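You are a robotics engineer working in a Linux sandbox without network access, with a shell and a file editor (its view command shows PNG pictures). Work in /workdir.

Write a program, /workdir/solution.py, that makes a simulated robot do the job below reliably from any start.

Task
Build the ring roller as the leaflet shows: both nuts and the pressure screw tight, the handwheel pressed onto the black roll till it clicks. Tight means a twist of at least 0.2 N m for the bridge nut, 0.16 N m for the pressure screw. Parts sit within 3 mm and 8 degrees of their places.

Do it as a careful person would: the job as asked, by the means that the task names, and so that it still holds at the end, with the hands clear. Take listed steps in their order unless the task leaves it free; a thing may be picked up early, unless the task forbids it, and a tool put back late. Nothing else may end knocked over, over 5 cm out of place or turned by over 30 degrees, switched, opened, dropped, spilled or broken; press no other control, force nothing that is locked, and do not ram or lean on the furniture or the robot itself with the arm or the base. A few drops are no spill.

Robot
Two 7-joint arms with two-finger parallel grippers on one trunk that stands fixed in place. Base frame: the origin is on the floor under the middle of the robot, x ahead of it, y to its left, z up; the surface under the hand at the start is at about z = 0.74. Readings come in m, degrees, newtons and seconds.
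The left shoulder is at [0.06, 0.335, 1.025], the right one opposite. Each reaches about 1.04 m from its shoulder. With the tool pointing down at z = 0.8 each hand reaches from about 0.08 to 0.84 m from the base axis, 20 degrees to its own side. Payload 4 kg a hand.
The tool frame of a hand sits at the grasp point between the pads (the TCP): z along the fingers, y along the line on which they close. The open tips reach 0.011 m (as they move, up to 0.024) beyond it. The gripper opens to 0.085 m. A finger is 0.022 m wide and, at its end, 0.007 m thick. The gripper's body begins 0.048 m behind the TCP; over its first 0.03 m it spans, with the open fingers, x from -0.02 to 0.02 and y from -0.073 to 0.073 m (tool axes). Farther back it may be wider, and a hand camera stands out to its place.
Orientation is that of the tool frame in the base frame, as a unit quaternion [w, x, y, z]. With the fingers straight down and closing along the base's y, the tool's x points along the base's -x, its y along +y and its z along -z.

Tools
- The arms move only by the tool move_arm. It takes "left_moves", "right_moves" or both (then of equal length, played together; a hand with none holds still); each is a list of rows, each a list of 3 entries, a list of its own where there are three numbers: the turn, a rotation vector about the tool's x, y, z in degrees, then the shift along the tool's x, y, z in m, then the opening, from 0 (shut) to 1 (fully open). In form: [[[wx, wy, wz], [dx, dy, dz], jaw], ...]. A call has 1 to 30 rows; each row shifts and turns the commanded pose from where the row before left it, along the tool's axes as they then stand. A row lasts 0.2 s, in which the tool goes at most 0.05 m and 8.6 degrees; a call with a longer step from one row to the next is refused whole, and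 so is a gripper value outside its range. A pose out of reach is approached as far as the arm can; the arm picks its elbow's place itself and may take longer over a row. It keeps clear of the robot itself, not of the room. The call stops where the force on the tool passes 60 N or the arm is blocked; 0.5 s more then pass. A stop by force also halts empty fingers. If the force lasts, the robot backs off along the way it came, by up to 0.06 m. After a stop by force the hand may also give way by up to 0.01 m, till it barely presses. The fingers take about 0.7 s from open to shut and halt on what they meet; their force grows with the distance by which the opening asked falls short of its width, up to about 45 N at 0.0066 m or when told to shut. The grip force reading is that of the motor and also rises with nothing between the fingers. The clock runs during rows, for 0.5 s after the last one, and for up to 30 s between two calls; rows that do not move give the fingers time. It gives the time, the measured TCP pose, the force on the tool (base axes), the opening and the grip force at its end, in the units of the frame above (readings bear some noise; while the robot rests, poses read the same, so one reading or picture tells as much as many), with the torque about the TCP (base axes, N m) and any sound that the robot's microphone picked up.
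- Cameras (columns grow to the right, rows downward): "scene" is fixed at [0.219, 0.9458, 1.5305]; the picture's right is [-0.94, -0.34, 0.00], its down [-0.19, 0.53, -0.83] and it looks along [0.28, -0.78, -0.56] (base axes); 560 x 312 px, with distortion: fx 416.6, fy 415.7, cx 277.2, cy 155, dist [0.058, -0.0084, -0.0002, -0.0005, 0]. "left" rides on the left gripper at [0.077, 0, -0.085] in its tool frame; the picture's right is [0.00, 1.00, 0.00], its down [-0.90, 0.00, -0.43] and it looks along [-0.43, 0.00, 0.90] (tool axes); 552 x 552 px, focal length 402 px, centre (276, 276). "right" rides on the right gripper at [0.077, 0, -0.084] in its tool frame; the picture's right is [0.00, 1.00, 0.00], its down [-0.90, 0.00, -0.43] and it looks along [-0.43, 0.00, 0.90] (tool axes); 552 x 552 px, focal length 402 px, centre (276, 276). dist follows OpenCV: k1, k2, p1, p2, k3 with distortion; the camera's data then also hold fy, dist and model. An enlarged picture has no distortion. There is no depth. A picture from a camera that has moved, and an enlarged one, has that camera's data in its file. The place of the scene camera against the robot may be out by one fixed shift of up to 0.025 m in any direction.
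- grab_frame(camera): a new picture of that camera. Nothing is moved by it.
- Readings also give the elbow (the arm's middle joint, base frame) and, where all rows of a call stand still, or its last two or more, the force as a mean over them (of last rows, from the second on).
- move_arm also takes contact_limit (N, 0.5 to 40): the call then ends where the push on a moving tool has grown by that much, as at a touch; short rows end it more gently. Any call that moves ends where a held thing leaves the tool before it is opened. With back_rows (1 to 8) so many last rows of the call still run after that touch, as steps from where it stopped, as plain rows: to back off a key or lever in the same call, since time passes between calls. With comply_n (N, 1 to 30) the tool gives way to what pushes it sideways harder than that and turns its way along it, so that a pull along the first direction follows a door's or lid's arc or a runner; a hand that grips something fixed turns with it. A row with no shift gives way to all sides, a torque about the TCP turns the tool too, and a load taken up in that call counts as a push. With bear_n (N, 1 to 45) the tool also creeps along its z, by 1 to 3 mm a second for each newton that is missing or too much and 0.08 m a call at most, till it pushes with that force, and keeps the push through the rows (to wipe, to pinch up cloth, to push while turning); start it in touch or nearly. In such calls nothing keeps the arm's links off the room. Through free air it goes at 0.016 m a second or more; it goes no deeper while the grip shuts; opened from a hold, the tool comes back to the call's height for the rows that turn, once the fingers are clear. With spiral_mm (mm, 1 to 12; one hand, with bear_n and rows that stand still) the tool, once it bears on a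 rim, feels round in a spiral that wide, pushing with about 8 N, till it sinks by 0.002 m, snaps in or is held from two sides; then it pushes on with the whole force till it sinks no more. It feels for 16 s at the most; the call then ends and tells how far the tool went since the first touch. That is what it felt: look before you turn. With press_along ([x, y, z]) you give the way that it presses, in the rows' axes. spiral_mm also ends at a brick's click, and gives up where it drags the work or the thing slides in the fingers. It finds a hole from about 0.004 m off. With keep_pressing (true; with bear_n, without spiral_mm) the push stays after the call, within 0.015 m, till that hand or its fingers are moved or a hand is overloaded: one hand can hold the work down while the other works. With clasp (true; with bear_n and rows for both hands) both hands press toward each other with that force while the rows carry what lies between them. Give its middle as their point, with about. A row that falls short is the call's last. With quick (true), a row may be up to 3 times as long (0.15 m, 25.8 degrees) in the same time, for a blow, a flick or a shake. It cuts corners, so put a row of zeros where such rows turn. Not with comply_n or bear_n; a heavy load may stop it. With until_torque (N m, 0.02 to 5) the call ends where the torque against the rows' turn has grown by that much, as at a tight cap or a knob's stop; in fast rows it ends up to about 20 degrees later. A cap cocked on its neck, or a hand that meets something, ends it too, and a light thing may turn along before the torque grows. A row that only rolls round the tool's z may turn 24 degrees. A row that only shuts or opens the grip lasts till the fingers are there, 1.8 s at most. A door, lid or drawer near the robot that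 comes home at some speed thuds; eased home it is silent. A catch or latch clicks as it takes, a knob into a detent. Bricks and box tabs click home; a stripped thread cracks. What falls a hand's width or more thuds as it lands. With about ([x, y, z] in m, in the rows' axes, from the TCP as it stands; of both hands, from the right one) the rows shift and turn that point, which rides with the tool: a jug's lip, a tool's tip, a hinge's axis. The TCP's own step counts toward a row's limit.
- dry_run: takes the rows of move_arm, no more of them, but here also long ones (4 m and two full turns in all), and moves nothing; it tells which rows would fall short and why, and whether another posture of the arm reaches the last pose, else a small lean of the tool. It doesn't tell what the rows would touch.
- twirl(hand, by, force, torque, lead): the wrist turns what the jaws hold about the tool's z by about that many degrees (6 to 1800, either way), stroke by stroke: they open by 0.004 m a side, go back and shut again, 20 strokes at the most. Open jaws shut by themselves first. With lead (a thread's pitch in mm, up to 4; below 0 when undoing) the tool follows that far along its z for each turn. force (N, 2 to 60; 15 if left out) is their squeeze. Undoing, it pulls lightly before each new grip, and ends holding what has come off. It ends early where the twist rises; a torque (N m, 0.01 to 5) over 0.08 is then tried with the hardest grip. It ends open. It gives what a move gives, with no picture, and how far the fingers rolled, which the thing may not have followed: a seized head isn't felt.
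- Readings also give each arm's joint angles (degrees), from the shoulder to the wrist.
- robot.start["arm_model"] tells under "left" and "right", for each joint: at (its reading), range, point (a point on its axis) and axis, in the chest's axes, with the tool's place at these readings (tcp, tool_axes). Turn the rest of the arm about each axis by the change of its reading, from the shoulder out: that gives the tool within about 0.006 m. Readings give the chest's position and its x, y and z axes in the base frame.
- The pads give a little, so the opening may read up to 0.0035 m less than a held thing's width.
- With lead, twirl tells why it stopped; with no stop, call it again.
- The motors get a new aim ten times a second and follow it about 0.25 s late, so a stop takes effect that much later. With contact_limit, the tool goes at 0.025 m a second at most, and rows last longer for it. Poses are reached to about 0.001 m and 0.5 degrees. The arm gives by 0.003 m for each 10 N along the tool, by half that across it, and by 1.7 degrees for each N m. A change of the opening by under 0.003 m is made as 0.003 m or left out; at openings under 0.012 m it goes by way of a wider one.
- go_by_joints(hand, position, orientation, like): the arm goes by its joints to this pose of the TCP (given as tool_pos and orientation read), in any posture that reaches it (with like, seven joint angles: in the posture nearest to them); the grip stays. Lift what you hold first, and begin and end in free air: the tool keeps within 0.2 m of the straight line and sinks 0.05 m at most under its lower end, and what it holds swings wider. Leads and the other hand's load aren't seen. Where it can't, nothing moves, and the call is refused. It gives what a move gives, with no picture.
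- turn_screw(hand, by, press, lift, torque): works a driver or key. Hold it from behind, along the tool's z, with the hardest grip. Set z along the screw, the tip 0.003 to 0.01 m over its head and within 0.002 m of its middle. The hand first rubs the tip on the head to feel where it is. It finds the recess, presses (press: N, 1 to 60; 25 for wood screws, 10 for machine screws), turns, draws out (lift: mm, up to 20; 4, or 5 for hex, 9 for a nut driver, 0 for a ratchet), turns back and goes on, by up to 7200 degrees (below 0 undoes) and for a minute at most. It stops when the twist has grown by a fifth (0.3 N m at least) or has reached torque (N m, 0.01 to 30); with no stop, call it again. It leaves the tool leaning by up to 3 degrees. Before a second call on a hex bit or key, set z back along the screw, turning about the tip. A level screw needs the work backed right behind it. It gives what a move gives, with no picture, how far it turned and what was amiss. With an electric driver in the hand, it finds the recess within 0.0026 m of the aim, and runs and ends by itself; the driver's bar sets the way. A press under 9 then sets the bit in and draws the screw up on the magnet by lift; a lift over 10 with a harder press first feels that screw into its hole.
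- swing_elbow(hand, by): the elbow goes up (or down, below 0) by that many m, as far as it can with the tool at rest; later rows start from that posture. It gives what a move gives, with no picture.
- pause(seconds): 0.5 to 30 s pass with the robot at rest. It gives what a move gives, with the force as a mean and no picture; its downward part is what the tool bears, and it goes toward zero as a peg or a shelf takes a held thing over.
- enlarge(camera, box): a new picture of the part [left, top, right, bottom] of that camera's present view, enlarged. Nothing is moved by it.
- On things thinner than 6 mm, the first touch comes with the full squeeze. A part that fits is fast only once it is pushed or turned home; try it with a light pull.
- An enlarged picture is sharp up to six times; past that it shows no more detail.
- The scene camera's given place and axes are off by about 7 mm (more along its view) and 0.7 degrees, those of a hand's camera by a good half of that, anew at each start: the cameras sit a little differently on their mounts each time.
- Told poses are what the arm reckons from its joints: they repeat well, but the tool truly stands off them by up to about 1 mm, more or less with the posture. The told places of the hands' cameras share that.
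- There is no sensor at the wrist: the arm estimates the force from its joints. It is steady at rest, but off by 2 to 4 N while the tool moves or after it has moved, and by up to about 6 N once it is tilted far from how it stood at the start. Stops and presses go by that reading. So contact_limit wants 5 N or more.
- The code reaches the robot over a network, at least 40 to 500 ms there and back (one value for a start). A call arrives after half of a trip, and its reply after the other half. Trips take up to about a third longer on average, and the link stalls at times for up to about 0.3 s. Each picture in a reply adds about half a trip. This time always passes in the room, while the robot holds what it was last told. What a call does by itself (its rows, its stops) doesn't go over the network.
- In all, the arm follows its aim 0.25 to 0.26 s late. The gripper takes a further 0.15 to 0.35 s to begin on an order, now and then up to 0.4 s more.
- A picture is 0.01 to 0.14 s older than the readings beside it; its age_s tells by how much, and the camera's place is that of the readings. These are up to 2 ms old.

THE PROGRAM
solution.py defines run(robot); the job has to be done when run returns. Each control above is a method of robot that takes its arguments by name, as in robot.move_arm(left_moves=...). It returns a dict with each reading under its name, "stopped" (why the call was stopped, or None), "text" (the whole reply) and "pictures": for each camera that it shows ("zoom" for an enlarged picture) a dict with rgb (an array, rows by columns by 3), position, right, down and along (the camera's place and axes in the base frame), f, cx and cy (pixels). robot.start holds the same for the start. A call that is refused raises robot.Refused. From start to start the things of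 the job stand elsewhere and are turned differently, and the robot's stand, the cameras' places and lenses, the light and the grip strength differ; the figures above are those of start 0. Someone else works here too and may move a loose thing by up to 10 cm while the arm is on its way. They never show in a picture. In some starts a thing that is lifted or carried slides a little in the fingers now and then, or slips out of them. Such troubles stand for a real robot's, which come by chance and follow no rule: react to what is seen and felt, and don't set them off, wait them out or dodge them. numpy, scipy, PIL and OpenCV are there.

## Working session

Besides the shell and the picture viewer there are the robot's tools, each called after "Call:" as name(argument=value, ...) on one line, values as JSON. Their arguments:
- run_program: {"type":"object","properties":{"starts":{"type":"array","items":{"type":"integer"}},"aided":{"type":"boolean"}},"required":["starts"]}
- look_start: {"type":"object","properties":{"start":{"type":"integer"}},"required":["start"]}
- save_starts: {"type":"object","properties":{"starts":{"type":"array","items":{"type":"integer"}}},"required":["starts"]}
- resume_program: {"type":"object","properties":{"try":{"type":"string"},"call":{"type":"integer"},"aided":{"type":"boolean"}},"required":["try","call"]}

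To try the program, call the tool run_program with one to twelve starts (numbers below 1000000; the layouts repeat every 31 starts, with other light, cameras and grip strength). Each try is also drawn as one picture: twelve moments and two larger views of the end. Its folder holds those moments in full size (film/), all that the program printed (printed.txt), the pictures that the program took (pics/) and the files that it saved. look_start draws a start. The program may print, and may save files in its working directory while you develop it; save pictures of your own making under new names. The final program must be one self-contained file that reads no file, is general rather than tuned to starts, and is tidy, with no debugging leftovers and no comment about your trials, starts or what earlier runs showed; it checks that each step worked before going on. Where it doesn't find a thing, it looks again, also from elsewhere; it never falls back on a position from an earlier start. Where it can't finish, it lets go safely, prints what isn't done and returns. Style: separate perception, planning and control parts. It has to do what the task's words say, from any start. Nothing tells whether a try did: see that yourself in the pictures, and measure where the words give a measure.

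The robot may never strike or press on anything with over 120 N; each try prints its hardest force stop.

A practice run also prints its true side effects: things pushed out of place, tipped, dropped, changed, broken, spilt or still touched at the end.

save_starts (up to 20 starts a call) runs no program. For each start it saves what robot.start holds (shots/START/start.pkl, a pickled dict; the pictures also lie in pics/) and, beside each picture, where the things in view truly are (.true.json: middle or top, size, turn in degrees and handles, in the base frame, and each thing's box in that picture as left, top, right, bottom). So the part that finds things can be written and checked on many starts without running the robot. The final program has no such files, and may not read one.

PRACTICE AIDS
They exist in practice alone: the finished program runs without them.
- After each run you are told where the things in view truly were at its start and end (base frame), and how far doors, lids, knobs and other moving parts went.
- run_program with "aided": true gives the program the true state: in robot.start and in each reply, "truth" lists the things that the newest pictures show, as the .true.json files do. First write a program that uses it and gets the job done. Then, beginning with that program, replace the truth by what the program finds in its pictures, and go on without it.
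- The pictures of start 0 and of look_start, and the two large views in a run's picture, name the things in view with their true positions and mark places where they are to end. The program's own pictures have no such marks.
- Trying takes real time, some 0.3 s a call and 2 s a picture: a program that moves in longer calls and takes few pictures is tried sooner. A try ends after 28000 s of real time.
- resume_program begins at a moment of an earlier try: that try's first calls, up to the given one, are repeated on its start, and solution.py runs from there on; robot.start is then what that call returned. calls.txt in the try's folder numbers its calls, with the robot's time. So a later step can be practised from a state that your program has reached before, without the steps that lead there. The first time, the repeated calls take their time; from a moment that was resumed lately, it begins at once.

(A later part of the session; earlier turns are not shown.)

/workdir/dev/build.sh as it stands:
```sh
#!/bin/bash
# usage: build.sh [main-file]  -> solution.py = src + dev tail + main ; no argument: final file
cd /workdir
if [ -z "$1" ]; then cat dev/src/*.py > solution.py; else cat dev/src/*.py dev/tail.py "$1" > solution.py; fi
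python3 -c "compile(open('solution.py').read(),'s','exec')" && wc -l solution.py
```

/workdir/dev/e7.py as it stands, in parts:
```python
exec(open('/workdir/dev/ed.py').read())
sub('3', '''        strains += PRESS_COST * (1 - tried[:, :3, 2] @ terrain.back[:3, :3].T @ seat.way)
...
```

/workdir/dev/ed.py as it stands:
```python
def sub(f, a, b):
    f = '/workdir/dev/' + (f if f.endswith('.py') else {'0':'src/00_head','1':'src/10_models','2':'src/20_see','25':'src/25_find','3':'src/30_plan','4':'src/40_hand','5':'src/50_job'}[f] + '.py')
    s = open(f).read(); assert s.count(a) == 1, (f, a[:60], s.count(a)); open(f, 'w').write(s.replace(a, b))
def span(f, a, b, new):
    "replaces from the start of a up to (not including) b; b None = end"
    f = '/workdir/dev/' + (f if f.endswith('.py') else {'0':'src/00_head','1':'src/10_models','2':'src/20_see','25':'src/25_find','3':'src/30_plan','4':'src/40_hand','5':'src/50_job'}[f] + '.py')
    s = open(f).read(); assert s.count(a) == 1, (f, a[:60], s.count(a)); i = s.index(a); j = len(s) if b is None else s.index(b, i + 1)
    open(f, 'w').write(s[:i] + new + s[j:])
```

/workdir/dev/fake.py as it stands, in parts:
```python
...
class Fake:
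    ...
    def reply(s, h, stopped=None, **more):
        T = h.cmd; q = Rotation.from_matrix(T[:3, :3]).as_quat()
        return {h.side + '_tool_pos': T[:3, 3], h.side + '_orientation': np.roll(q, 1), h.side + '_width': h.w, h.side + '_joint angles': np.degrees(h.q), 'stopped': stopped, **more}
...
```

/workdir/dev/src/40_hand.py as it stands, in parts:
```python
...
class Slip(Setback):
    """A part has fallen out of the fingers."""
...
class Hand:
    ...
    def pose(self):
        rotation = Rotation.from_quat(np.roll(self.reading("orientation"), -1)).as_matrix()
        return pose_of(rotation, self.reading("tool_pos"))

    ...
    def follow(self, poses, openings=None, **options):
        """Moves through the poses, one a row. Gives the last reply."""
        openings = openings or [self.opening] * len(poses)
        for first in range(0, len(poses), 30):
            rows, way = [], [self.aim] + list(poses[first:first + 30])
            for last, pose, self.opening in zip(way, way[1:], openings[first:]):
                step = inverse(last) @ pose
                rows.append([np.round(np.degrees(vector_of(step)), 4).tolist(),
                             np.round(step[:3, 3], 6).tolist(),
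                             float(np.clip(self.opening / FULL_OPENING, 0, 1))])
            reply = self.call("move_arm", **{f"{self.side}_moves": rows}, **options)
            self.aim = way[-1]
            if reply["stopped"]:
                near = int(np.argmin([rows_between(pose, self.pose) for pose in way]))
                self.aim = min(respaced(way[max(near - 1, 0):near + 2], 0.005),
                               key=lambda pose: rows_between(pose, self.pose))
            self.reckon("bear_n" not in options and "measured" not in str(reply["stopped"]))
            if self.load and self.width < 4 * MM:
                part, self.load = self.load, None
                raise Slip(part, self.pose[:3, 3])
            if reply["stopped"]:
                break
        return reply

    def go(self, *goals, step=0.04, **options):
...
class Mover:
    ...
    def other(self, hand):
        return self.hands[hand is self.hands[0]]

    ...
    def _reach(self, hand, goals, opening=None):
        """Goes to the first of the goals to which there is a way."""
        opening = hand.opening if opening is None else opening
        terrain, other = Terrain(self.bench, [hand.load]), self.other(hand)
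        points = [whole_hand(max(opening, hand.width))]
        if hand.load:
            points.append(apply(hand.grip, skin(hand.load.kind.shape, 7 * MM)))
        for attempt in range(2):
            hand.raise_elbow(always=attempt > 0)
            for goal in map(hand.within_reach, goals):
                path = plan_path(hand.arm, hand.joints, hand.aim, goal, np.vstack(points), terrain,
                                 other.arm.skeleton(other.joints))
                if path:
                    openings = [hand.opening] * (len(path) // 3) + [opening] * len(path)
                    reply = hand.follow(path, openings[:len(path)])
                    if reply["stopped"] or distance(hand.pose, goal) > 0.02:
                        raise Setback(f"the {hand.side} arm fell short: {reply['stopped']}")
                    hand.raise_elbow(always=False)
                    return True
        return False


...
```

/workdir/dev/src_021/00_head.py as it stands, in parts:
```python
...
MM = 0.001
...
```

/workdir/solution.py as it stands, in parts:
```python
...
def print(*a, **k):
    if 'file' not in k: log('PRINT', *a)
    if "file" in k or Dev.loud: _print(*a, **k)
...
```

```bash
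cd /workdir && cp -r dev/src dev/src_022 && python3 - <<'E'
exec(open('/workdir/dev/ed.py').read())
sub('4','''            if self.load and self.width < 4 * MM:
                part, self.load = self.load, None
                raise Slip(part, self.pose[:3, 3])
            if reply["stopped"]:
                break
        return reply
''','''            self.check_load()
            if reply["stopped"]:
                break
        return reply

    def check_load(self):
        if self.load and self.width < 4 * MM:
            part, self.load = self.load, None
            raise Slip(part, self.pose[:3, 3])
''')
sub('4','''                    reply = hand.follow(path, openings[:len(path)])
''','''                    reply = hand.follow(path, openings[:len(path)])
                    other.check_load()
''')
E
grep -n "\[103 " runs/022_start110/log.txt | cut -c1-700; grep -n "^ *103\|^ *104" runs/022_start110/calls.txt | cut -c1-300; grep -h "left the tool" runs/02*/log.txt | sed -E 's/ q \[[^]]*\]//; s/ T \[[^]]*\]//' | cut -c1-200 | head -30
```

```text
147:[103 243s]     move_arm r 17  p [0.7111, -0.0623, 0.8537] F [0.5, 0.2, -0.1] T [0.08, 0.07, -0.3] w 0.0364 q [  5  64 -24  45  -1  68  77] stopped in row 1 (left hand): the held thing left the tool; the commanded pose is now the measured one {'stopped in row 1 (left hand)': 'the held thing left the tool; the commanded pose is now the measured one'}
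148:[103 243s] PRINT front left block: the right arm fell short: stopped in row 1 (left hand): the held thing left the tool; the commanded pose is now the measured one
103:103 243.2 s move_arm
104:104 247.3 s move_arm
[67 151s]     move_arm r 19  p [0.5881, -0.039, 0.8802] F [2.2, -2.4, -0.9] w 0.0 stopped in row 14 (right hand): the held thing left the tool; the commanded pose is now the measured one {'stopped in 
[220 499s]     move_arm r 14  p [0.4972, 0.0871, 0.8445] F [0.9, -2.6, -1.2] w 0.0 stopped in row 5 (right hand): the held thing left the tool; the commanded pose is now the measured one {'stopped in 
[180 413s]     move_arm r 24  p [0.4806, 0.0282, 0.8273] F [-1.8, -0.6, -1.2] w 0.0 stopped in row 5 (right hand): the held thing left the tool; the commanded pose is now the measured one {'stopped in
[301 919s]     move_arm r 2  p [0.1414, -0.7442, 0.8074] F [0.5, 0.7, -0.9] w 0.0 stopped in row 2 (right hand): the held thing left the tool; the commanded pose is now the measured one {'stopped in r
[59 126s]     move_arm l 14  p [0.7143, 0.0535, 0.9104] F [-1.8, 1.6, -0.6] w 0.0 stopped in row 11 (left hand): the held thing left the tool; the commanded pose is now the measured one {'stopped in r
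[103 243s]     move_arm r 17  p [0.7111, -0.0623, 0.8537] F [0.5, 0.2, -0.1] w 0.0364 stopped in row 1 (left hand): the held thing left the tool; the commanded pose is now the measured one {'stopped i
[103 243s] PRINT front left block: the right arm fell short: stopped in row 1 (left hand): the held thing left the tool; the commanded pose is now the measured one
[185 461s]     move_arm r 26  p [0.4719, 0.1553, 0.8304] F [-1.5, -2.7, -2.1] w 0.0 stopped in row 8 (right hand): the held thing left the tool; the commanded pose is now the measured one {'stopped in
[210 524s]     move_arm r 27  p [0.6372, -0.0467, 0.9196] F [0.0, -1.0, 0.1] w 0.0 stopped in row 21 (right hand): the held thing left the tool; the commanded pose is now the measured one {'heard': 't
[125 293s]     move_arm l 2  p [0.6849, 0.1129, 0.8051] F [-1.0, 2.9, 1.3] w 0.0 stopped in row 2 (left hand): the held thing left the tool; the commanded pose is now the measured one {'stopped in row
[126 294s]     move_arm l 8  p [0.6851, 0.1126, 0.8112] F [-2.0, -0.2, -1.0] w 0.0 stopped in row 1 (left hand): the held thing left the tool; the commanded pose is now the measured one {'stopped in r
[88 193s]     move_arm l 2  p [0.7818, 0.3576, 0.8039] F [-0.3, 0.0, 0.2] w 0.0 stopped in row 2 (left hand): the held thing left the tool; the commanded pose is now the measured one {'stopped in row 
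[211 485s]     move_arm l 21  p [0.7628, 0.3538, 0.8486] F [0.0, 0.7, 1.2] w 0.0 stopped in row 6 (left hand): the held thing left the tool; the commanded pose is now the measured one {'stopped in row
[217 557s]     move_arm r 13  p [0.4912, -0.1329, 0.914] F [-1.1, 1.8, -1.0] w 0.0756 stopped in row 1 (left hand): the held thing left the tool; the commanded pose is now the measured one {'stopped i
[217 557s] PRINT back nut: the right arm fell short: stopped in row 1 (left hand): the held thing left the tool; the commanded pose is now the measured one
[143 335s]     move_arm r 8  p [0.5158, -0.4718, 0.8262] F [-0.7, -2.2, -1.8] w 0.0 stopped in row 4 (right hand): the held thing left the tool; the commanded pose is now the measured one {'stopped in
[174 401s]     move_arm r 10  p [0.5531, -0.5083, 0.8075] F [0.8, -2.3, 0.8] w 0.0 stopped in row 1 (right hand): the held thing left the tool; the commanded pose is now the measured one {'stopped in 
[256 735s]     move_arm r 2  p [0.8004, -0.4608, 0.8063] F [-0.1, 0.9, -0.6] w 0.0 stopped in row 2 (right hand): the held thing left the tool; the commanded pose is now the measured one {'stopped in 
[295 960s]     move_arm r 2  p [0.0194, -0.7683, 0.8055] F [0.5, 0.8, -0.2] w 0.0 stopped in row 2 (right hand): the held thing left the tool; the commanded pose is now the measured one {'stopped in r
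[79 182s]     move_arm l 23  p [0.6285, 0.0695, 0.8609] F [-1.5, 1.8, -0.1] w 0.0 stopped in row 12 (left hand): the held thing left the tool; the commanded pose is now the measured one {'stopped in r
[191 438s]     move_arm l 14  p [0.6742, 0.3133, 0.8127] F [-2.9, 1.2, -1.5] w 0.0 stopped in row 1 (left hand): the held thing left the tool; the commanded pose is now the measured one {'stopped in r
```

```bash
cd /workdir && dev/build.sh && awk 'length>100' solution.py | wc -l && python3 - <<'E'
import ast,re,collections
src=open('/workdir/solution.py').read()
t=ast.parse(src)
names=set()
for n in ast.walk(t):
    if isinstance(n,(ast.FunctionDef,ast.ClassDef)): names.add(n.name)
for n in t.body:
    if isinstance(n,ast.Assign):
        for x in n.targets:
            for y in ast.walk(x):
                if isinstance(y,ast.Name): names.add(y.id)
    if isinstance(n,(ast.Import,ast.ImportFrom)):
        for a in n.names: names.add((a.asname or a.name).split('.')[0])
for nm in sorted(names):
    if len(re.findall(r'\b'+nm+r'\b',src))<2: print('unused',nm)
E
grep -n "open(\|truth\|pickle\|TODO\|debug\|start [0-9]\|trial" solution.py; grep -n "#" solution.py | grep -v "# ====" | cut -c1-140 | head -70; sed -n 1,40p solution.py
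```

```text
2374 solution.py
0
20:# Geometry
225:# Models: the kit, its bench and the gripper, drawn in millimetres
227:# The frame's axes serve for the whole bench: x to the robot's right, y away from the robot,
228:# z up from the board.
521:# Perception
527:UNSEEN = 0.4  # the likeness to a part that is granted to what the frame hides
528:GREY_SHARE = 0.78  # of a steel part's silhouette; the rest of it mirrors the wood
1120:# Planning
1727:# Control
2089:PRESS_STROKE = 38 * MM  # the arm gives by most of this
2090:PRESSES = ((16, 1.4 * MM), (24, 1.4 * MM), (32, 1.4 * MM), (40, 1.4 * MM), (40, 4 * MM))  # N, row
"""Builds the ring roller: bearing blocks, rolls, yoke, bridge, nuts, screw and handwheel.

The file has five parts: geometry, models, perception, planning and control (with the job's
sequence at its end). Lengths are in metres and poses are 4 x 4 matrices in the base frame;
only the drawings of the parts are given in millimetres.
"""
import dataclasses
import functools
import itertools

import cv2
import numpy as np
from scipy.ndimage import maximum_filter1d
from scipy.optimize import least_squares
from scipy.spatial import ConvexHull
from scipy.spatial.distance import cdist
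from scipy.spatial.transform import Rotation

# ======================================================================================
# Geometry
# ======================================================================================

MM = 0.001
X, Y, Z = np.eye(3)


def unit(v):
    v = np.asarray(v, float)
    return v / np.maximum(np.linalg.norm(v, axis=-1, keepdims=True), 1e-12)


def pose_of(rotation=np.eye(3), position=(0, 0, 0)):
    pose = np.eye(4)
    pose[:3, :3], pose[:3, 3] = rotation, position
    return pose


def shift(x=0.0, y=0.0, z=0.0):
    return pose_of(position=(x, y, z))
```

```bash
cd /workdir && cp -r dev/src dev/src_023 && md5sum solution.py
```

```text
32457b90ccafe54ef569537dc831784f  solution.py
```

Call:
run_program(starts=[143,144,145,146,147,148,149,150,151,152,153,154])

```text
start 143: the program ran to its end; ended at 1178 s after 334 calls; force stops 0; side effects: none; picture: runs/023_start143/film.png
truly, at the start (base frame, m): bearing block middle [0.557, 0.015, 0.76], turned 176.0 degrees; bearing block middle [0.463, 0.151, 0.76], turned 149.0 degrees; bearing block middle [0.328, 0.431, 0.76], turned -20.0 degrees; bearing block middle [0.615, 0.253, 0.76], turned -67.0 degrees; bearing block middle [0.572, 0.281, 0.76], turned -95.0 degrees; bearing block middle [0.544, 0.225, 0.76], turned 59.0 degrees; idler roll middle [0.507, -0.199, 0.774], turned -95.0 degrees; idler roll middle [0.501, -0.279, 0.774], turned -95.0 degrees; drive roll middle [0.485, -0.358, 0.774], turned -95.0 degrees; pressure yoke middle [0.312, 0.087, 0.764], turned -81.0 degrees; bridge plate middle [0.329, 0.282, 0.758], turned 118.0 degrees; bridge nut middle [0.387, 0.361, 0.761], turned 106.0 degrees; bridge nut middle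 [0.525, 0.353, 0.761], turned -24.0 degrees; pressure screw middle [0.54, -0.13, 0.762], turned 93.0 degrees; handwheel middle [0.346, -0.362, 0.779], turned -95.0 degrees; roller frame middle [0.464, 0.0, 0.813], turned -95.0 degrees
truly, at the end (base frame, m): bearing block middle [0.497, 0.042, 0.786], turned -95.0 degrees; bearing block middle [0.434, 0.003, 0.812], turned -95.0 degrees; bearing block middle [0.49, -0.046, 0.786], turned -94.0 degrees; bearing block middle [0.437, 0.047, 0.786], turned 85.0 degrees; bearing block middle [0.43, -0.041, 0.786], turned -94.0 degrees; idler roll middle [0.468, 0.045, 0.791], turned -95.0 degrees; idler roll middle [0.46, -0.043, 0.791], turned -94.0 degrees; drive roll middle [0.456, 0.001, 0.817], turned -95.0 degrees; pressure yoke middle [0.463, 0.001, 0.836], turned -95.0 degrees; bridge plate middle [0.463, 0.0, 0.862], turned 85.0 degrees; bridge nut middle [0.432, -0.017, 0.873], turned -46.0 degrees; bridge nut middle [0.495, 0.018, 0.873], turned 104.0 degrees; handwheel middle [0.406, 0.005, 0.817], turned -95.0 degrees; screw stand middle [0.353, -0.186, 0.763], turned -95.0 degrees
back left block: the bearing block slipped out of the fingers
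front right block: the bearing block slipped out of the fingers
The ring roller is built.

start 144: the program ran to its end; ended at 1111 s after 306 calls; force stops 0; side effects: none; picture: runs/023_start144/film.png
truly, at the start (base frame, m): bearing block middle [0.393, -0.446, 0.76], turned 146.0 degrees; bearing block middle [0.499, -0.219, 0.75], turned 128.0 degrees; bearing block middle [0.662, -0.137, 0.76], turned 78.0 degrees; bearing block middle [0.757, -0.436, 0.76], turned 28.0 degrees; bearing block middle [0.69, -0.373, 0.76], turned -155.0 degrees; bearing block middle [0.713, -0.297, 0.76], turned -76.0 degrees; idler roll middle [0.399, -0.681, 0.774], turned -137.0 degrees; idler roll middle [0.341, -0.736, 0.774], turned -137.0 degrees; drive roll middle [0.277, -0.784, 0.774], turned -137.0 degrees; pressure yoke middle [0.476, -0.303, 0.764], turned -11.0 degrees; bridge plate middle [0.625, -0.253, 0.758], turned 146.0 degrees; bridge nut middle [0.854, -0.337, 0.761], turned 84.0 degrees; bridge nut middle [0.772, -0.244, 0.761], turned 156.0 degrees; pressure screw middle [0.131, -0.764, 0.757], turned -98.0 degrees; handwheel middle [0.17, -0.694, 0.779], turned -137.0 degrees; screw stand middle [0.293, -0.568, 0.763], turned -137.0 degrees
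truly, at the end (base frame, m): bearing block middle [0.481, -0.482, 0.812], turned 43.0 degrees; bearing block middle [0.448, -0.512, 0.786], turned 43.0 degrees; bearing block middle [0.553, -0.496, 0.786], turned -137.0 degrees; bearing block middle [0.512, -0.452, 0.786], turned 43.0 degrees; idler roll middle [0.468, -0.534, 0.791], turned -137.0 degrees; idler roll middle [0.533, -0.473, 0.791], turned -137.0 degrees; drive roll middle [0.495, -0.498, 0.817], turned -137.0 degrees; pressure yoke middle [0.5, -0.503, 0.836], turned -137.0 degrees; bridge plate middle [0.501, -0.504, 0.862], turned 43.0 degrees; bridge nut middle [0.465, -0.496, 0.873], turned 3.0 degrees; bridge nut middle [0.536, -0.512, 0.873], turned -148.0 degrees; pressure screw middle [0.501, -0.504, 0.88], turned -126.0 degrees; handwheel middle [0.461, -0.461, 0.817], turned -137.0 degrees
front middle block: the bearing block slipped out of the fingers
The ring roller is built.

start 145: the program ran to its end; ended at 1090 s after 290 calls; force stops 0; side effects: none; picture: runs/023_start145/film.png
truly, at the start (base frame, m): bearing block middle [0.456, -0.153, 0.76], turned -177.0 degrees; bearing block middle [0.556, 0.109, 0.76], turned 172.0 degrees; bearing block middle [0.691, 0.119, 0.76], turned 40.0 degrees; bearing block middle [0.622, 0.141, 0.76], turned -66.0 degrees; bearing block middle [0.773, 0.177, 0.756], turned -8.0 degrees; bearing block middle [0.657, 0.187, 0.76], turned -96.0 degrees; idler roll middle [0.641, -0.298, 0.774], turned -96.0 degrees; idler roll middle [0.633, -0.377, 0.774], turned -96.0 degrees; drive roll middle [0.616, -0.456, 0.774], turned -96.0 degrees; pressure yoke middle [0.704, -0.178, 0.764], turned 125.0 degrees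; bridge plate middle [0.541, 0.172, 0.758], turned -96.0 degrees; bridge nut middle [0.654, 0.32, 0.761], turned -91.0 degrees; bridge nut middle [0.585, 0.315, 0.761], turned -100.0 degrees; pressure screw middle [0.431, -0.247, 0.762], turned -10.0 degrees; handwheel middle [0.477, -0.458, 0.779], turned -96.0 degrees; screw stand middle [0.487, -0.282, 0.763], turned -96.0 degrees
truly, at the end (base frame, m): bearing block middle [0.635, -0.056, 0.786], turned -96.0 degrees; bearing block middle [0.631, -0.1, 0.812], turned -96.0 degrees; bearing block middle [0.567, -0.138, 0.786], turned -96.0 degrees; bearing block middle [0.572, -0.094, 0.812], turned -96.0 degrees; bearing block middle [0.576, -0.05, 0.786], turned 84.0 degrees; idler roll middle [0.596, -0.142, 0.791], turned -96.0 degrees; idler roll middle [0.605, -0.053, 0.791], turned -96.0 degrees; drive roll middle [0.593, -0.096, 0.817], turned -96.0 degrees; pressure yoke middle [0.601, -0.097, 0.836], turned 84.0 degrees; bridge plate middle [0.6, -0.097, 0.862], turned -96.0 degrees; bridge nut middle [0.633, -0.08, 0.873], turned -163.0 degrees; bridge nut middle [0.569, -0.114, 0.873], turned 120.0 degrees; pressure screw middle [0.6, -0.097, 0.88], turned 109.0 degrees; handwheel middle [0.543, -0.09, 0.817], turned -96.0 degrees; screw stand middle [0.487, -0.282, 0.763], turned -96.0 degrees
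The ring roller is built.

start 146: the program ran to its end; ended at 1151 s after 321 calls; force stops 0; side effects: none; picture: runs/023_start146/film.png
truly, at the start (base frame, m): bearing block middle [0.483, -0.082, 0.76], turned 2.0 degrees; bearing block middle [0.723, 0.109, 0.76], turned 45.0 degrees; bearing block middle [0.487, 0.165, 0.76], turned -91.0 degrees; bearing block middle [0.397, 0.16, 0.75], turned -74.0 degrees; bearing block middle [0.544, 0.221, 0.76], turned -173.0 degrees; bearing block middle [0.413, 0.227, 0.76], turned -96.0 degrees; idler roll middle [0.66, -0.272, 0.774], turned -90.0 degrees; idler roll middle [0.661, -0.352, 0.774], turned -90.0 degrees; drive roll middle [0.652, -0.432, 0.774], turned -90.0 degrees; pressure yoke middle [0.411, -0.112, 0.76], turned -27.0 degrees; bridge plate middle [0.577, 0.148, 0.758], turned 118.0 degrees; bridge nut middle [0.571, 0.276, 0.761], turned -25.0 degrees; bridge nut middle [0.497, 0.297, 0.761], turned 164.0 degrees; pressure screw middle [0.522, -0.227, 0.762], turned 96.0 degrees; handwheel middle [0.514, -0.448, 0.779], turned -90.0 degrees; screw stand middle [0.505, -0.272, 0.763], turned -89.0 degrees
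truly, at the end (base frame, m): bearing block middle [0.629, -0.032, 0.786], turned -90.0 degrees; bearing block middle [0.569, -0.076, 0.812], turned 90.0 degrees; bearing block middle [0.568, -0.033, 0.786], turned -90.0 degrees; bearing block middle [0.63, -0.076, 0.812], turned 90.0 degrees; idler roll middle [0.598, -0.032, 0.791], turned -90.0 degrees; drive roll middle [0.591, -0.077, 0.817], turned -89.0 degrees; pressure yoke middle [0.6, -0.077, 0.836], turned 91.0 degrees; bridge plate middle [0.6, -0.077, 0.862], turned 90.0 degrees; bridge nut middle [0.629, -0.056, 0.873], turned 36.0 degrees; bridge nut middle [0.569, -0.097, 0.873], turned -56.0 degrees; pressure screw middle [0.6, -0.077, 0.88], turned 127.0 degrees; handwheel middle [0.541, -0.077, 0.817], turned -89.0 degrees; screw stand middle [0.505, -0.272, 0.763], turned -89.0 degrees
The ring roller is built.

start 147: the program ran to its end; ended at 1060 s after 290 calls; force stops 0; side effects: none; picture: runs/023_start147/film.png
truly, at the start (base frame, m): bearing block middle [0.476, -0.368, 0.76], turned -112.0 degrees; bearing block middle [0.439, -0.327, 0.76], turned -100.0 degrees; bearing block middle [0.681, -0.427, 0.76], turned -133.0 degrees; bearing block middle [0.64, -0.389, 0.76], turned -133.0 degrees; bearing block middle [0.741, -0.429, 0.76], turned 2.0 degrees; bearing block middle [0.591, -0.335, 0.76], turned 132.0 degrees; idler roll middle [0.374, -0.719, 0.774], turned -133.0 degrees; idler roll middle [0.32, -0.777, 0.774], turned -133.0 degrees; drive roll middle [0.258, -0.829, 0.774], turned -133.0 degrees; pressure yoke middle [0.387, -0.4, 0.764], turned -172.0 degrees; bridge plate middle [0.513, -0.235, 0.758], turned 162.0 degrees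; bridge nut middle [0.686, -0.136, 0.751], turned -133.0 degrees; bridge nut middle [0.778, -0.353, 0.761], turned -120.0 degrees; pressure screw middle [0.169, -0.857, 0.758], turned -78.0 degrees; handwheel middle [0.146, -0.746, 0.779], turned -133.0 degrees; roller frame middle [0.464, -0.535, 0.813], turned -133.0 degrees
truly, at the end (base frame, m): bearing block middle [0.486, -0.556, 0.812], turned -133.0 degrees; bearing block middle [0.442, -0.515, 0.812], turned 47.0 degrees; bearing block middle [0.516, -0.523, 0.786], turned -133.0 degrees; bearing block middle [0.456, -0.588, 0.786], turned 47.0 degrees; bearing block middle [0.412, -0.546, 0.786], turned -134.0 degrees; bearing block middle [0.473, -0.482, 0.786], turned -133.0 degrees; idler roll middle [0.494, -0.503, 0.791], turned -133.0 degrees; idler roll middle [0.434, -0.568, 0.791], turned -133.0 degrees; drive roll middle [0.458, -0.529, 0.817], turned -133.0 degrees; pressure yoke middle [0.464, -0.535, 0.836], turned -133.0 degrees; bridge plate middle [0.465, -0.534, 0.862], turned 47.0 degrees; bridge nut middle [0.428, -0.529, 0.873], turned 140.0 degrees; bridge nut middle [0.5, -0.541, 0.873], turned -142.0 degrees; pressure screw middle [0.465, -0.534, 0.88], turned 20.0 degrees; handwheel middle [0.422, -0.495, 0.817], turned -133.0 degrees
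The ring roller is built.

start 148: the program ran to its end; ended at 1412 s after 360 calls; force stops 0; side effects: none; picture: runs/023_start148/film.png
truly, at the start (base frame, m): bearing block middle [0.595, -0.008, 0.76], turned -17.0 degrees; bearing block middle [0.806, -0.239, 0.76], turned 51.0 degrees; bearing block middle [0.537, 0.162, 0.749], turned 60.0 degrees; bearing block middle [0.793, 0.114, 0.76], turned 165.0 degrees; bearing block middle [0.593, 0.295, 0.76], turned 89.0 degrees; bearing block middle [0.873, 0.129, 0.76], turned -102.0 degrees; idler roll middle [0.755, -0.351, 0.774], turned -96.0 degrees; idler roll middle [0.746, -0.43, 0.774], turned -96.0 degrees; drive roll middle [0.729, -0.509, 0.774], turned -96.0 degrees; pressure yoke middle [0.59, -0.109, 0.764], turned -41.0 degrees; bridge plate middle [0.641, 0.081, 0.758], turned -93.0 degrees; bridge nut middle [0.67, 0.161, 0.761], turned -64.0 degrees; bridge nut middle [0.765, 0.21, 0.761], turned -36.0 degrees; pressure screw middle [0.59, -0.571, 0.758], turned -24.0 degrees; handwheel middle [0.589, -0.509, 0.779], turned -96.0 degrees; screw stand middle [0.601, -0.334, 0.763], turned -96.0 degrees
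truly, at the end (base frame, m): bearing block middle [0.752, -0.109, 0.786], turned 84.0 degrees; bearing block middle [0.687, -0.146, 0.812], turned -96.0 degrees; bearing block middle [0.692, -0.103, 0.786], turned 84.0 degrees; bearing block middle [0.747, -0.153, 0.812], turned -96.0 degrees; idler roll middle [0.722, -0.105, 0.791], turned -96.0 degrees; drive roll middle [0.709, -0.148, 0.817], turned -96.0 degrees; pressure yoke middle [0.717, -0.15, 0.836], turned -96.0 degrees; bridge plate middle [0.717, -0.151, 0.862], turned -96.0 degrees; bridge nut middle [0.749, -0.133, 0.873], turned -156.0 degrees; bridge nut middle [0.685, -0.167, 0.873], turned 53.0 degrees; pressure screw middle [0.717, -0.151, 0.88], turned 93.0 degrees; handwheel middle [0.659, -0.143, 0.817], turned -96.0 degrees; screw stand middle [0.601, -0.334, 0.763], turned -96.0 degrees
front left block: the bearing block slipped out of the fingers
front right block: the bearing block slipped out of the fingers
front nut: the bridge nut slipped out of the fingers
pressure screw: the pressure screw is not seen where it was
The ring roller is built.

start 149: the program ran to its end; ended at 1068 s after 300 calls; force stops 0; side effects: none; picture: runs/023_start149/film.png
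truly, at the start (base frame, m): bearing block middle [0.53, -0.233, 0.76], turned -25.0 degrees; bearing block middle [0.465, -0.4, 0.76], turned -26.0 degrees; bearing block middle [0.642, -0.194, 0.76], turned -99.0 degrees; bearing block middle [0.738, -0.277, 0.76], turned -86.0 degrees; bearing block middle [0.818, -0.28, 0.76], turned -130.0 degrees; bearing block middle [0.823, -0.335, 0.76], turned -24.0 degrees; idler roll middle [0.488, -0.635, 0.774], turned -130.0 degrees; idler roll middle [0.437, -0.697, 0.774], turned -130.0 degrees; drive roll middle [0.379, -0.752, 0.774], turned -130.0 degrees; pressure yoke middle [0.65, -0.537, 0.764], turned 133.0 degrees; bridge plate middle [0.671, -0.036, 0.758], turned 120.0 degrees; bridge nut middle [0.82, -0.083, 0.751], turned -119.0 degrees; bridge nut middle [0.748, -0.137, 0.761], turned 95.0 degrees; pressure screw middle [0.221, -0.594, 0.762], turned -8.0 degrees; handwheel middle [0.262, -0.675, 0.779], turned -130.0 degrees; screw stand middle [0.37, -0.535, 0.763], turned -130.0 degrees
truly, at the end (base frame, m): bearing block middle [0.545, -0.428, 0.812], turned -130.0 degrees; bearing block middle [0.619, -0.432, 0.786], turned -130.0 degrees; bearing block middle [0.573, -0.394, 0.786], turned -130.0 degrees; bearing block middle [0.591, -0.467, 0.812], turned -130.0 degrees; bearing block middle [0.517, -0.462, 0.786], turned 50.0 degrees; idler roll middle [0.596, -0.413, 0.791], turned -130.0 degrees; idler roll middle [0.539, -0.481, 0.791], turned -130.0 degrees; drive roll middle [0.561, -0.442, 0.817], turned -130.0 degrees; pressure yoke middle [0.568, -0.447, 0.836], turned 50.0 degrees; bridge plate middle [0.567, -0.446, 0.862], turned 50.0 degrees; bridge nut middle [0.532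, -0.443, 0.873], turned -82.0 degrees; bridge nut middle [0.604, -0.451, 0.873], turned 56.0 degrees; pressure screw middle [0.567, -0.446, 0.88], turned -109.0 degrees; handwheel middle [0.523, -0.41, 0.817], turned -130.0 degrees
The ring roller is built.

start 150: the program ran to its end; ended at 1315 s after 319 calls; force stops 0; side effects: none; picture: runs/023_start150/film.png
truly, at the start (base frame, m): bearing block middle [0.785, 0.251, 0.76], turned -153.0 degrees; bearing block middle [0.526, 0.117, 0.76], turned 146.0 degrees; bearing block middle [0.805, 0.314, 0.754], turned -134.0 degrees; bearing block middle [0.686, 0.361, 0.76], turned -23.0 degrees; bearing block middle [0.481, 0.352, 0.76], turned -170.0 degrees; bearing block middle [0.785, 0.357, 0.76], turned -1.0 degrees; idler roll middle [0.742, -0.131, 0.774], turned -86.0 degrees; idler roll middle [0.747, -0.211, 0.774], turned -86.0 degrees; drive roll middle [0.743, -0.291, 0.774], turned -86.0 degrees; pressure yoke middle [0.464, 0.247, 0.76], turned 58.0 degrees; bridge plate middle [0.456, 0.441, 0.757], turned 121.0 degrees; bridge nut middle [0.564, 0.455, 0.761], turned -32.0 degrees; bridge nut middle [0.762, 0.437, 0.761], turned 16.0 degrees; pressure screw middle [0.547, -0.338, 0.762], turned 171.0 degrees; handwheel middle [0.605, -0.315, 0.779], turned -86.0 degrees; screw stand middle [0.587, -0.14, 0.763], turned -86.0 degrees
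truly, at the end (base frame, m): bearing block middle [0.639, 0.059, 0.812], turned 94.0 degrees; bearing block middle [0.637, 0.103, 0.786], turned -86.0 degrees; bearing block middle [0.642, 0.014, 0.786], turned 94.0 degrees; idler roll middle [0.667, 0.105, 0.791], turned -86.0 degrees; idler roll middle [0.672, 0.017, 0.791], turned -86.0 degrees; drive roll middle [0.662, 0.061, 0.817], turned -86.0 degrees; pressure yoke middle [0.67, 0.06, 0.836], turned 94.0 degrees; bridge plate middle [0.67, 0.061, 0.862], turned -87.0 degrees; bridge nut middle [0.641, 0.039, 0.873], turned -121.0 degrees; bridge nut middle [0.698, 0.082, 0.873], turned 22.0 degrees; pressure screw middle [0.67, 0.061, 0.88], turned -165.0 degrees; handwheel middle [0.612, 0.058, 0.817], turned -86.0 degrees; screw stand middle [0.587, -0.14, 0.763], turned -86.0 degrees
front middle block: the left arm has no clear way
front middle block: the bearing block slipped out of the fingers
front nut: the bridge nut slipped out of the fingers
handwheel: the left arm has no clear way
The ring roller is built.

start 151: the program ran to its end; ended at 1342 s after 350 calls; force stops 0; side effects: none; picture: runs/023_start151/film.png
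truly, at the start (base frame, m): bearing block middle [0.287, -0.083, 0.749], turned -125.0 degrees; bearing block middle [0.564, -0.006, 0.76], turned 20.0 degrees; bearing block middle [0.646, 0.105, 0.76], turned 83.0 degrees; bearing block middle [0.315, 0.195, 0.749], turned -56.0 degrees; bearing block middle [0.589, 0.141, 0.76], turned 14.0 degrees; bearing block middle [0.518, 0.165, 0.76], turned -5.0 degrees; idler roll middle [0.532, -0.333, 0.774], turned -96.0 degrees; idler roll middle [0.524, -0.413, 0.774], turned -96.0 degrees; drive roll middle [0.508, -0.491, 0.774], turned -96.0 degrees; pressure yoke middle [0.325, -0.23, 0.764], turned 114.0 degrees; bridge plate middle [0.407, 0.103, 0.758], turned -96.0 degrees; bridge nut middle [0.417, 0.27, 0.761], turned 84.0 degrees; bridge nut middle [0.54, 0.256, 0.761], turned -122.0 degrees; pressure screw middle [0.451, -0.555, 0.761], turned -110.0 degrees; handwheel middle [0.368, -0.493, 0.779], turned -96.0 degrees; roller frame middle [0.492, -0.133, 0.813], turned -96.0 degrees
truly, at the end (base frame, m): bearing block middle [0.523, -0.136, 0.812], turned -96.0 degrees; bearing block middle [0.527, -0.092, 0.786], turned 84.0 degrees; bearing block middle [0.518, -0.179, 0.786], turned 85.0 degrees; bearing block middle [0.463, -0.13, 0.812], turned 84.0 degrees; bearing block middle [0.458, -0.173, 0.786], turned -95.0 degrees; bearing block middle [0.467, -0.086, 0.786], turned 84.0 degrees; idler roll middle [0.498, -0.088, 0.791], turned -96.0 degrees; idler roll middle [0.488, -0.176, 0.791], turned -95.0 degrees; pressure yoke middle [0.492, -0.133, 0.836], turned 84.0 degrees; bridge plate middle [0.492, -0.132, 0.862], turned -96.0 degrees; bridge nut middle [0.46, -0.15, 0.873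], turned 131.0 degrees; bridge nut middle [0.524, -0.116, 0.873], turned -173.0 degrees; pressure screw middle [0.492, -0.132, 0.88], turned -81.0 degrees; handwheel middle [0.434, -0.127, 0.817], turned -95.0 degrees; screw stand middle [0.378, -0.317, 0.763], turned -96.0 degrees; green work t-shirt middle [0.706, 0.416, 0.784], its own corners (two of the hem, then the upper outer ends) [[0.8, 0.415, 0.743], [0.694, 0.399, 0.742], [0.799, 0.536, 0.752], [0.768, 0.35, 0.741]], the middle of its top edge [0.6, 0.459, 0.745], 12% lying open
back middle block: the fingers did not shut on the bearing block as planned
back middle block: the bearing block can't be made out in the fingers
The ring roller is built.

start 152: the program ran to its end; ended at 1110 s after 329 calls; force stops 0; side effects: none; picture: runs/023_start152/film.png
truly, at the start (base frame, m): bearing block middle [0.582, -0.666, 0.76], turned 24.0 degrees; bearing block middle [0.434, -0.446, 0.76], turned -115.0 degrees; bearing block middle [0.692, -0.455, 0.76], turned -32.0 degrees; bearing block middle [0.576, -0.229, 0.749], turned 61.0 degrees; bearing block middle [0.721, -0.489, 0.76], turned -139.0 degrees; bearing block middle [0.652, -0.43, 0.76], turned -47.0 degrees; idler roll middle [0.338, -0.786, 0.774], turned -139.0 degrees; idler roll middle [0.277, -0.838, 0.774], turned -139.0 degrees; drive roll middle [0.21, -0.884, 0.774], turned -139.0 degrees; pressure yoke middle [0.255, -0.556, 0.764], turned 75.0 degrees; bridge plate middle [0.565, -0.361, 0.758], turned 161.0 degrees; bridge nut middle [0.803, -0.462, 0.761], turned -68.0 degrees; bridge nut middle [0.658, -0.255, 0.761], turned -162.0 degrees; pressure screw middle [0.001, -0.749, 0.757], turned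 146.0 degrees; handwheel middle [0.108, -0.788, 0.779], turned -139.0 degrees; screw stand middle [0.237, -0.668, 0.763], turned -139.0 degrees
truly, at the end (base frame, m): bearing block middle [0.433, -0.665, 0.786], turned -139.0 degrees; bearing block middle [0.467, -0.637, 0.812], turned -139.0 degrees; bearing block middle [0.461, -0.562, 0.786], turned 41.0 degrees; bearing block middle [0.5, -0.608, 0.786], turned 41.0 degrees; idler roll middle [0.414, -0.642, 0.791], turned -139.0 degrees; idler roll middle [0.48, -0.584, 0.791], turned -140.0 degrees; drive roll middle [0.441, -0.608, 0.817], turned -139.0 degrees; pressure yoke middle [0.447, -0.614, 0.836], turned 41.0 degrees; bridge plate middle [0.448, -0.613, 0.862], turned 41.0 degrees; bridge nut middle [0.412, -0.604, 0.873], turned -168.0 degrees; bridge nut middle [0.482, -0.623, 0.873], turned 131.0 degrees; pressure screw middle [0.448, -0.613, 0.88], turned 33.0 degrees; handwheel middle [0.409, -0.57, 0.817], turned -139.0 degrees
pressure screw: the pressure screw lies differently
The ring roller is built.

start 153: the program ran to its end; ended at 1271 s after 360 calls; force stops 0; side effects: none; picture: runs/023_start153/film.png
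truly, at the start (base frame, m): bearing block middle [0.709, 0.071, 0.76], turned -29.0 degrees; bearing block middle [0.722, -0.148, 0.76], turned 83.0 degrees; bearing block middle [0.446, 0.271, 0.76], turned -97.0 degrees; bearing block middle [0.64, 0.175, 0.76], turned 137.0 degrees; bearing block middle [0.745, 0.196, 0.76], turned 173.0 degrees; bearing block middle [0.668, 0.222, 0.76], turned -153.0 degrees; idler roll middle [0.703, -0.26, 0.774], turned -87.0 degrees; idler roll middle [0.708, -0.34, 0.774], turned -87.0 degrees; drive roll middle [0.704, -0.42, 0.774], turned -87.0 degrees; pressure yoke middle [0.482, 0.042, 0.764], turned -74.0 degrees; bridge plate middle [0.55, 0.21, 0.758], turned 53.0 degrees; bridge nut middle [0.674, 0.311, 0.761], turned -166.0 degrees; bridge nut middle [0.574, 0.338, 0.761], turned 28.0 degrees; pressure screw middle [0.493, -0.421, 0.762], turned -95.0 degrees; roller frame middle [0.632, -0.068, 0.813], turned -87.0 degrees; screw stand middle [0.549, -0.268, 0.763], turned -87.0 degrees
truly, at the end (base frame, m): bearing block middle [0.6, -0.026, 0.786], turned 93.0 degrees; idler roll middle [0.63, -0.025, 0.791], turned -87.0 degrees; drive roll middle [0.624, -0.069, 0.817], turned -87.0 degrees; bridge plate middle [0.633, -0.069, 0.862], turned 93.0 degrees; bridge nut middle [0.661, -0.047, 0.873], turned -178.0 degrees; bridge nut middle [0.604, -0.09, 0.873], turned 41.0 degrees; pressure screw middle [0.633, -0.069, 0.88], turned -8.0 degrees; handwheel middle [0.574, -0.071, 0.817], turned -87.0 degrees; screw stand middle [0.549, -0.268, 0.763], turned -87.0 degrees
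back left block: the bearing block slipped out of the fingers
front nut: the fingers did not shut on the bridge nut as planned
front nut: the bridge nut slipped out of the fingers
front nut: the bridge nut slipped out of the fingers
pressure screw: the pressure screw slipped out of the fingers
pressure screw: the pressure screw is not seen where it was
pressure screw: the left arm has no clear way
The ring roller is built.

start 154: the program ran to its end; ended at 1075 s after 297 calls; force stops 0; side effects: none; picture: runs/023_start154/film.png
truly, at the start (base frame, m): bearing block middle [0.434, 0.004, 0.755], turned -4.0 degrees; bearing block middle [0.766, 0.011, 0.76], turned -121.0 degrees; bearing block middle [0.781, 0.151, 0.757], turned -149.0 degrees; bearing block middle [0.595, 0.15, 0.76], turned 95.0 degrees; bearing block middle [0.737, 0.1, 0.76], turned 28.0 degrees; bearing block middle [0.668, 0.155, 0.76], turned -91.0 degrees; idler roll middle [0.687, -0.33, 0.774], turned -91.0 degrees; idler roll middle [0.685, -0.41, 0.774], turned -91.0 degrees; drive roll middle [0.674, -0.489, 0.774], turned -91.0 degrees; pressure yoke middle [0.518, -0.174, 0.764], turned 150.0 degrees; bridge plate middle [0.491, 0.137, 0.758], turned 116.0 degrees; bridge nut middle [0.609, 0.238, 0.761], turned -53.0 degrees; bridge nut middle [0.604, 0.31, 0.751], turned -168.0 degrees; pressure screw middle [0.612, -0.418, 0.762], turned -10.0 degrees; handwheel middle [0.534, -0.501, 0.779], turned -91.0 degrees; screw stand middle [0.532, -0.325, 0.763], turned -91.0 degrees
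truly, at the end (base frame, m): bearing block middle [0.662, -0.178, 0.786], turned -92.0 degrees; bearing block middle [0.602, -0.176, 0.786], turned 89.0 degrees; bearing block middle [0.604, -0.088, 0.786], turned -92.0 degrees; idler roll middle [0.634, -0.089, 0.791], turned -92.0 degrees; idler roll middle [0.633, -0.178, 0.791], turned -91.0 degrees; bridge plate middle [0.633, -0.133, 0.862], turned 89.0 degrees; bridge nut middle [0.664, -0.114, 0.873], turned -144.0 degrees; bridge nut middle [0.603, -0.152, 0.873], turned -149.0 degrees; pressure screw middle [0.633, -0.133, 0.88], turned 114.0 degrees; handwheel middle [0.575, -0.131, 0.817], turned -91.0 degrees; screw stand middle [0.532, -0.325, 0.763], turned -91.0 degrees
The ring roller is built.
```

```bash
cd /workdir && ls runs/023_start143 runs/023_start143/film && ls runs/023_start143/pics | tail -8 && python3 -c "
from PIL import Image
print(Image.open('runs/023_start143/film.png').size)"
```

```text
runs/023_start143:
calls.txt
film
film.png
pics
printed.txt
solution.py

runs/023_start143/film:
00_0s.png
01_28s.png
02_75s.png
03_103s.png
04_137s.png
05_203s.png
06_259s.png
07_370s.png
08_469s.png
09_669s.png
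10_1094s.png
11_1178s.png
364_zoom.json
364_zoom.png
367_zoom.json
367_zoom.png
376_zoom.json
376_zoom.png
382_zoom.json
382_zoom.png
(1280, 1000)
```

View /workdir/runs/023_start143/film.png

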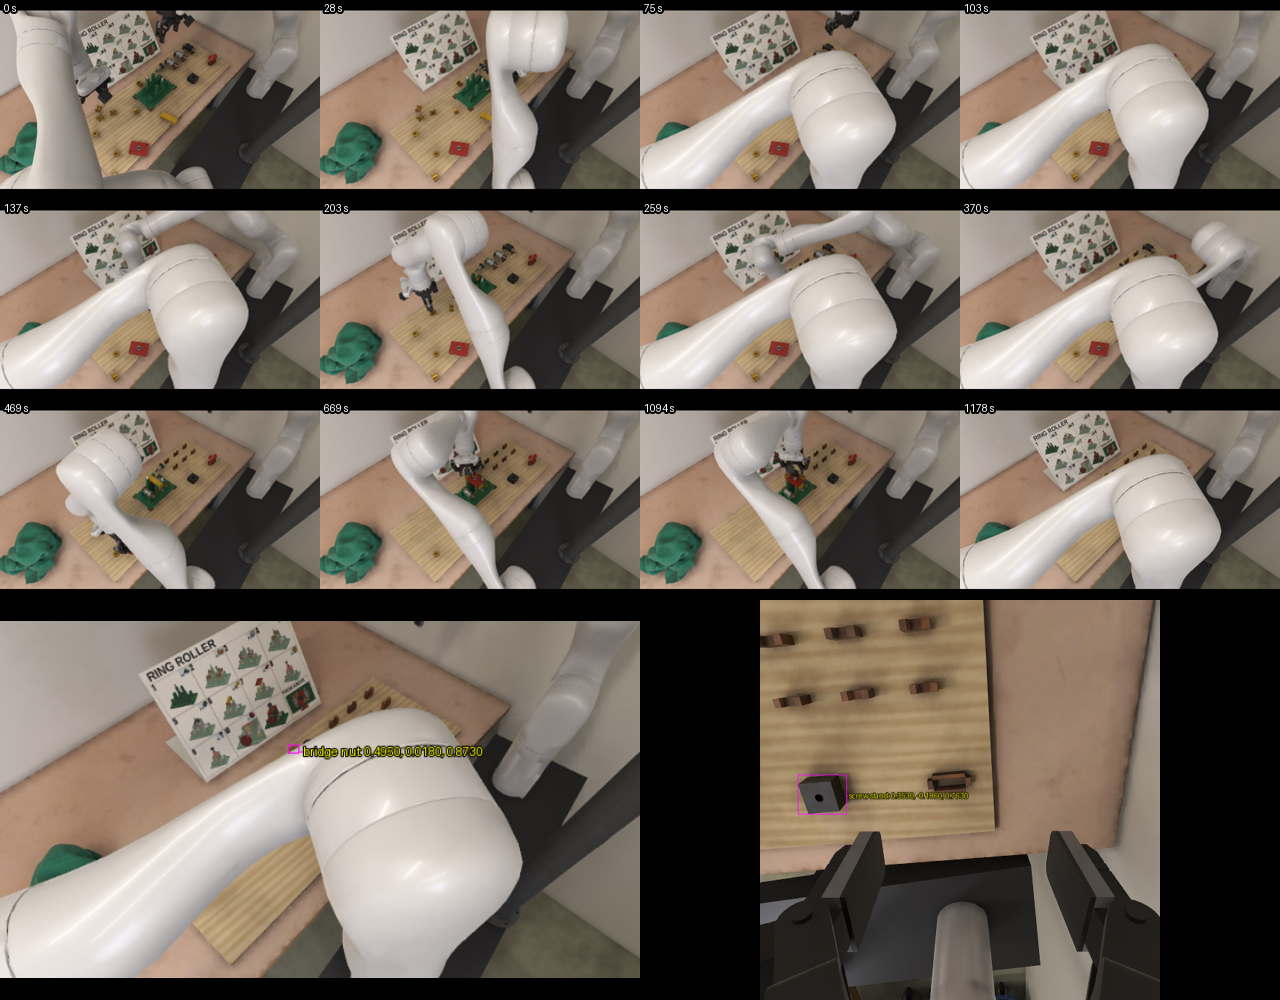

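```bash
cd /workdir && python3 - <<'E'
from PIL import Image, ImageDraw
import glob
for name,k in (('m1',-1),('m3',None)):
    S=400
    M=Image.new('RGB',(S*4,S*3))
    for i,s in enumerate(range(143,155)):
        fs=sorted(glob.glob(f'runs/023_start{s}/pics/*.png'))
        if k is None:
            # the picture taken after the last twirl
            calls=[l.split() for l in open(f'runs/023_start{s}/calls.txt') if l.strip() and l.split()[0].isdigit()]
            last=max(j for j,c in enumerate(calls) if 'twirl' in c)
            n_after=sum(1 for c in calls[last:] if 'enlarge' in c or 'grab_frame' in c)
            f=fs[-n_after]
        else: f=fs[k]
        im=Image.open(f).convert('RGB').resize((S,S))
        ImageDraw.Draw(im).text((4,4),f'{s} {f.split("/")[-1]}',fill=(255,255,0))
        M.paste(im,(S*(i%4),S*(i//4)))
    M.save(f'dev/{name}.png')
E
```

```text
(no output)
```

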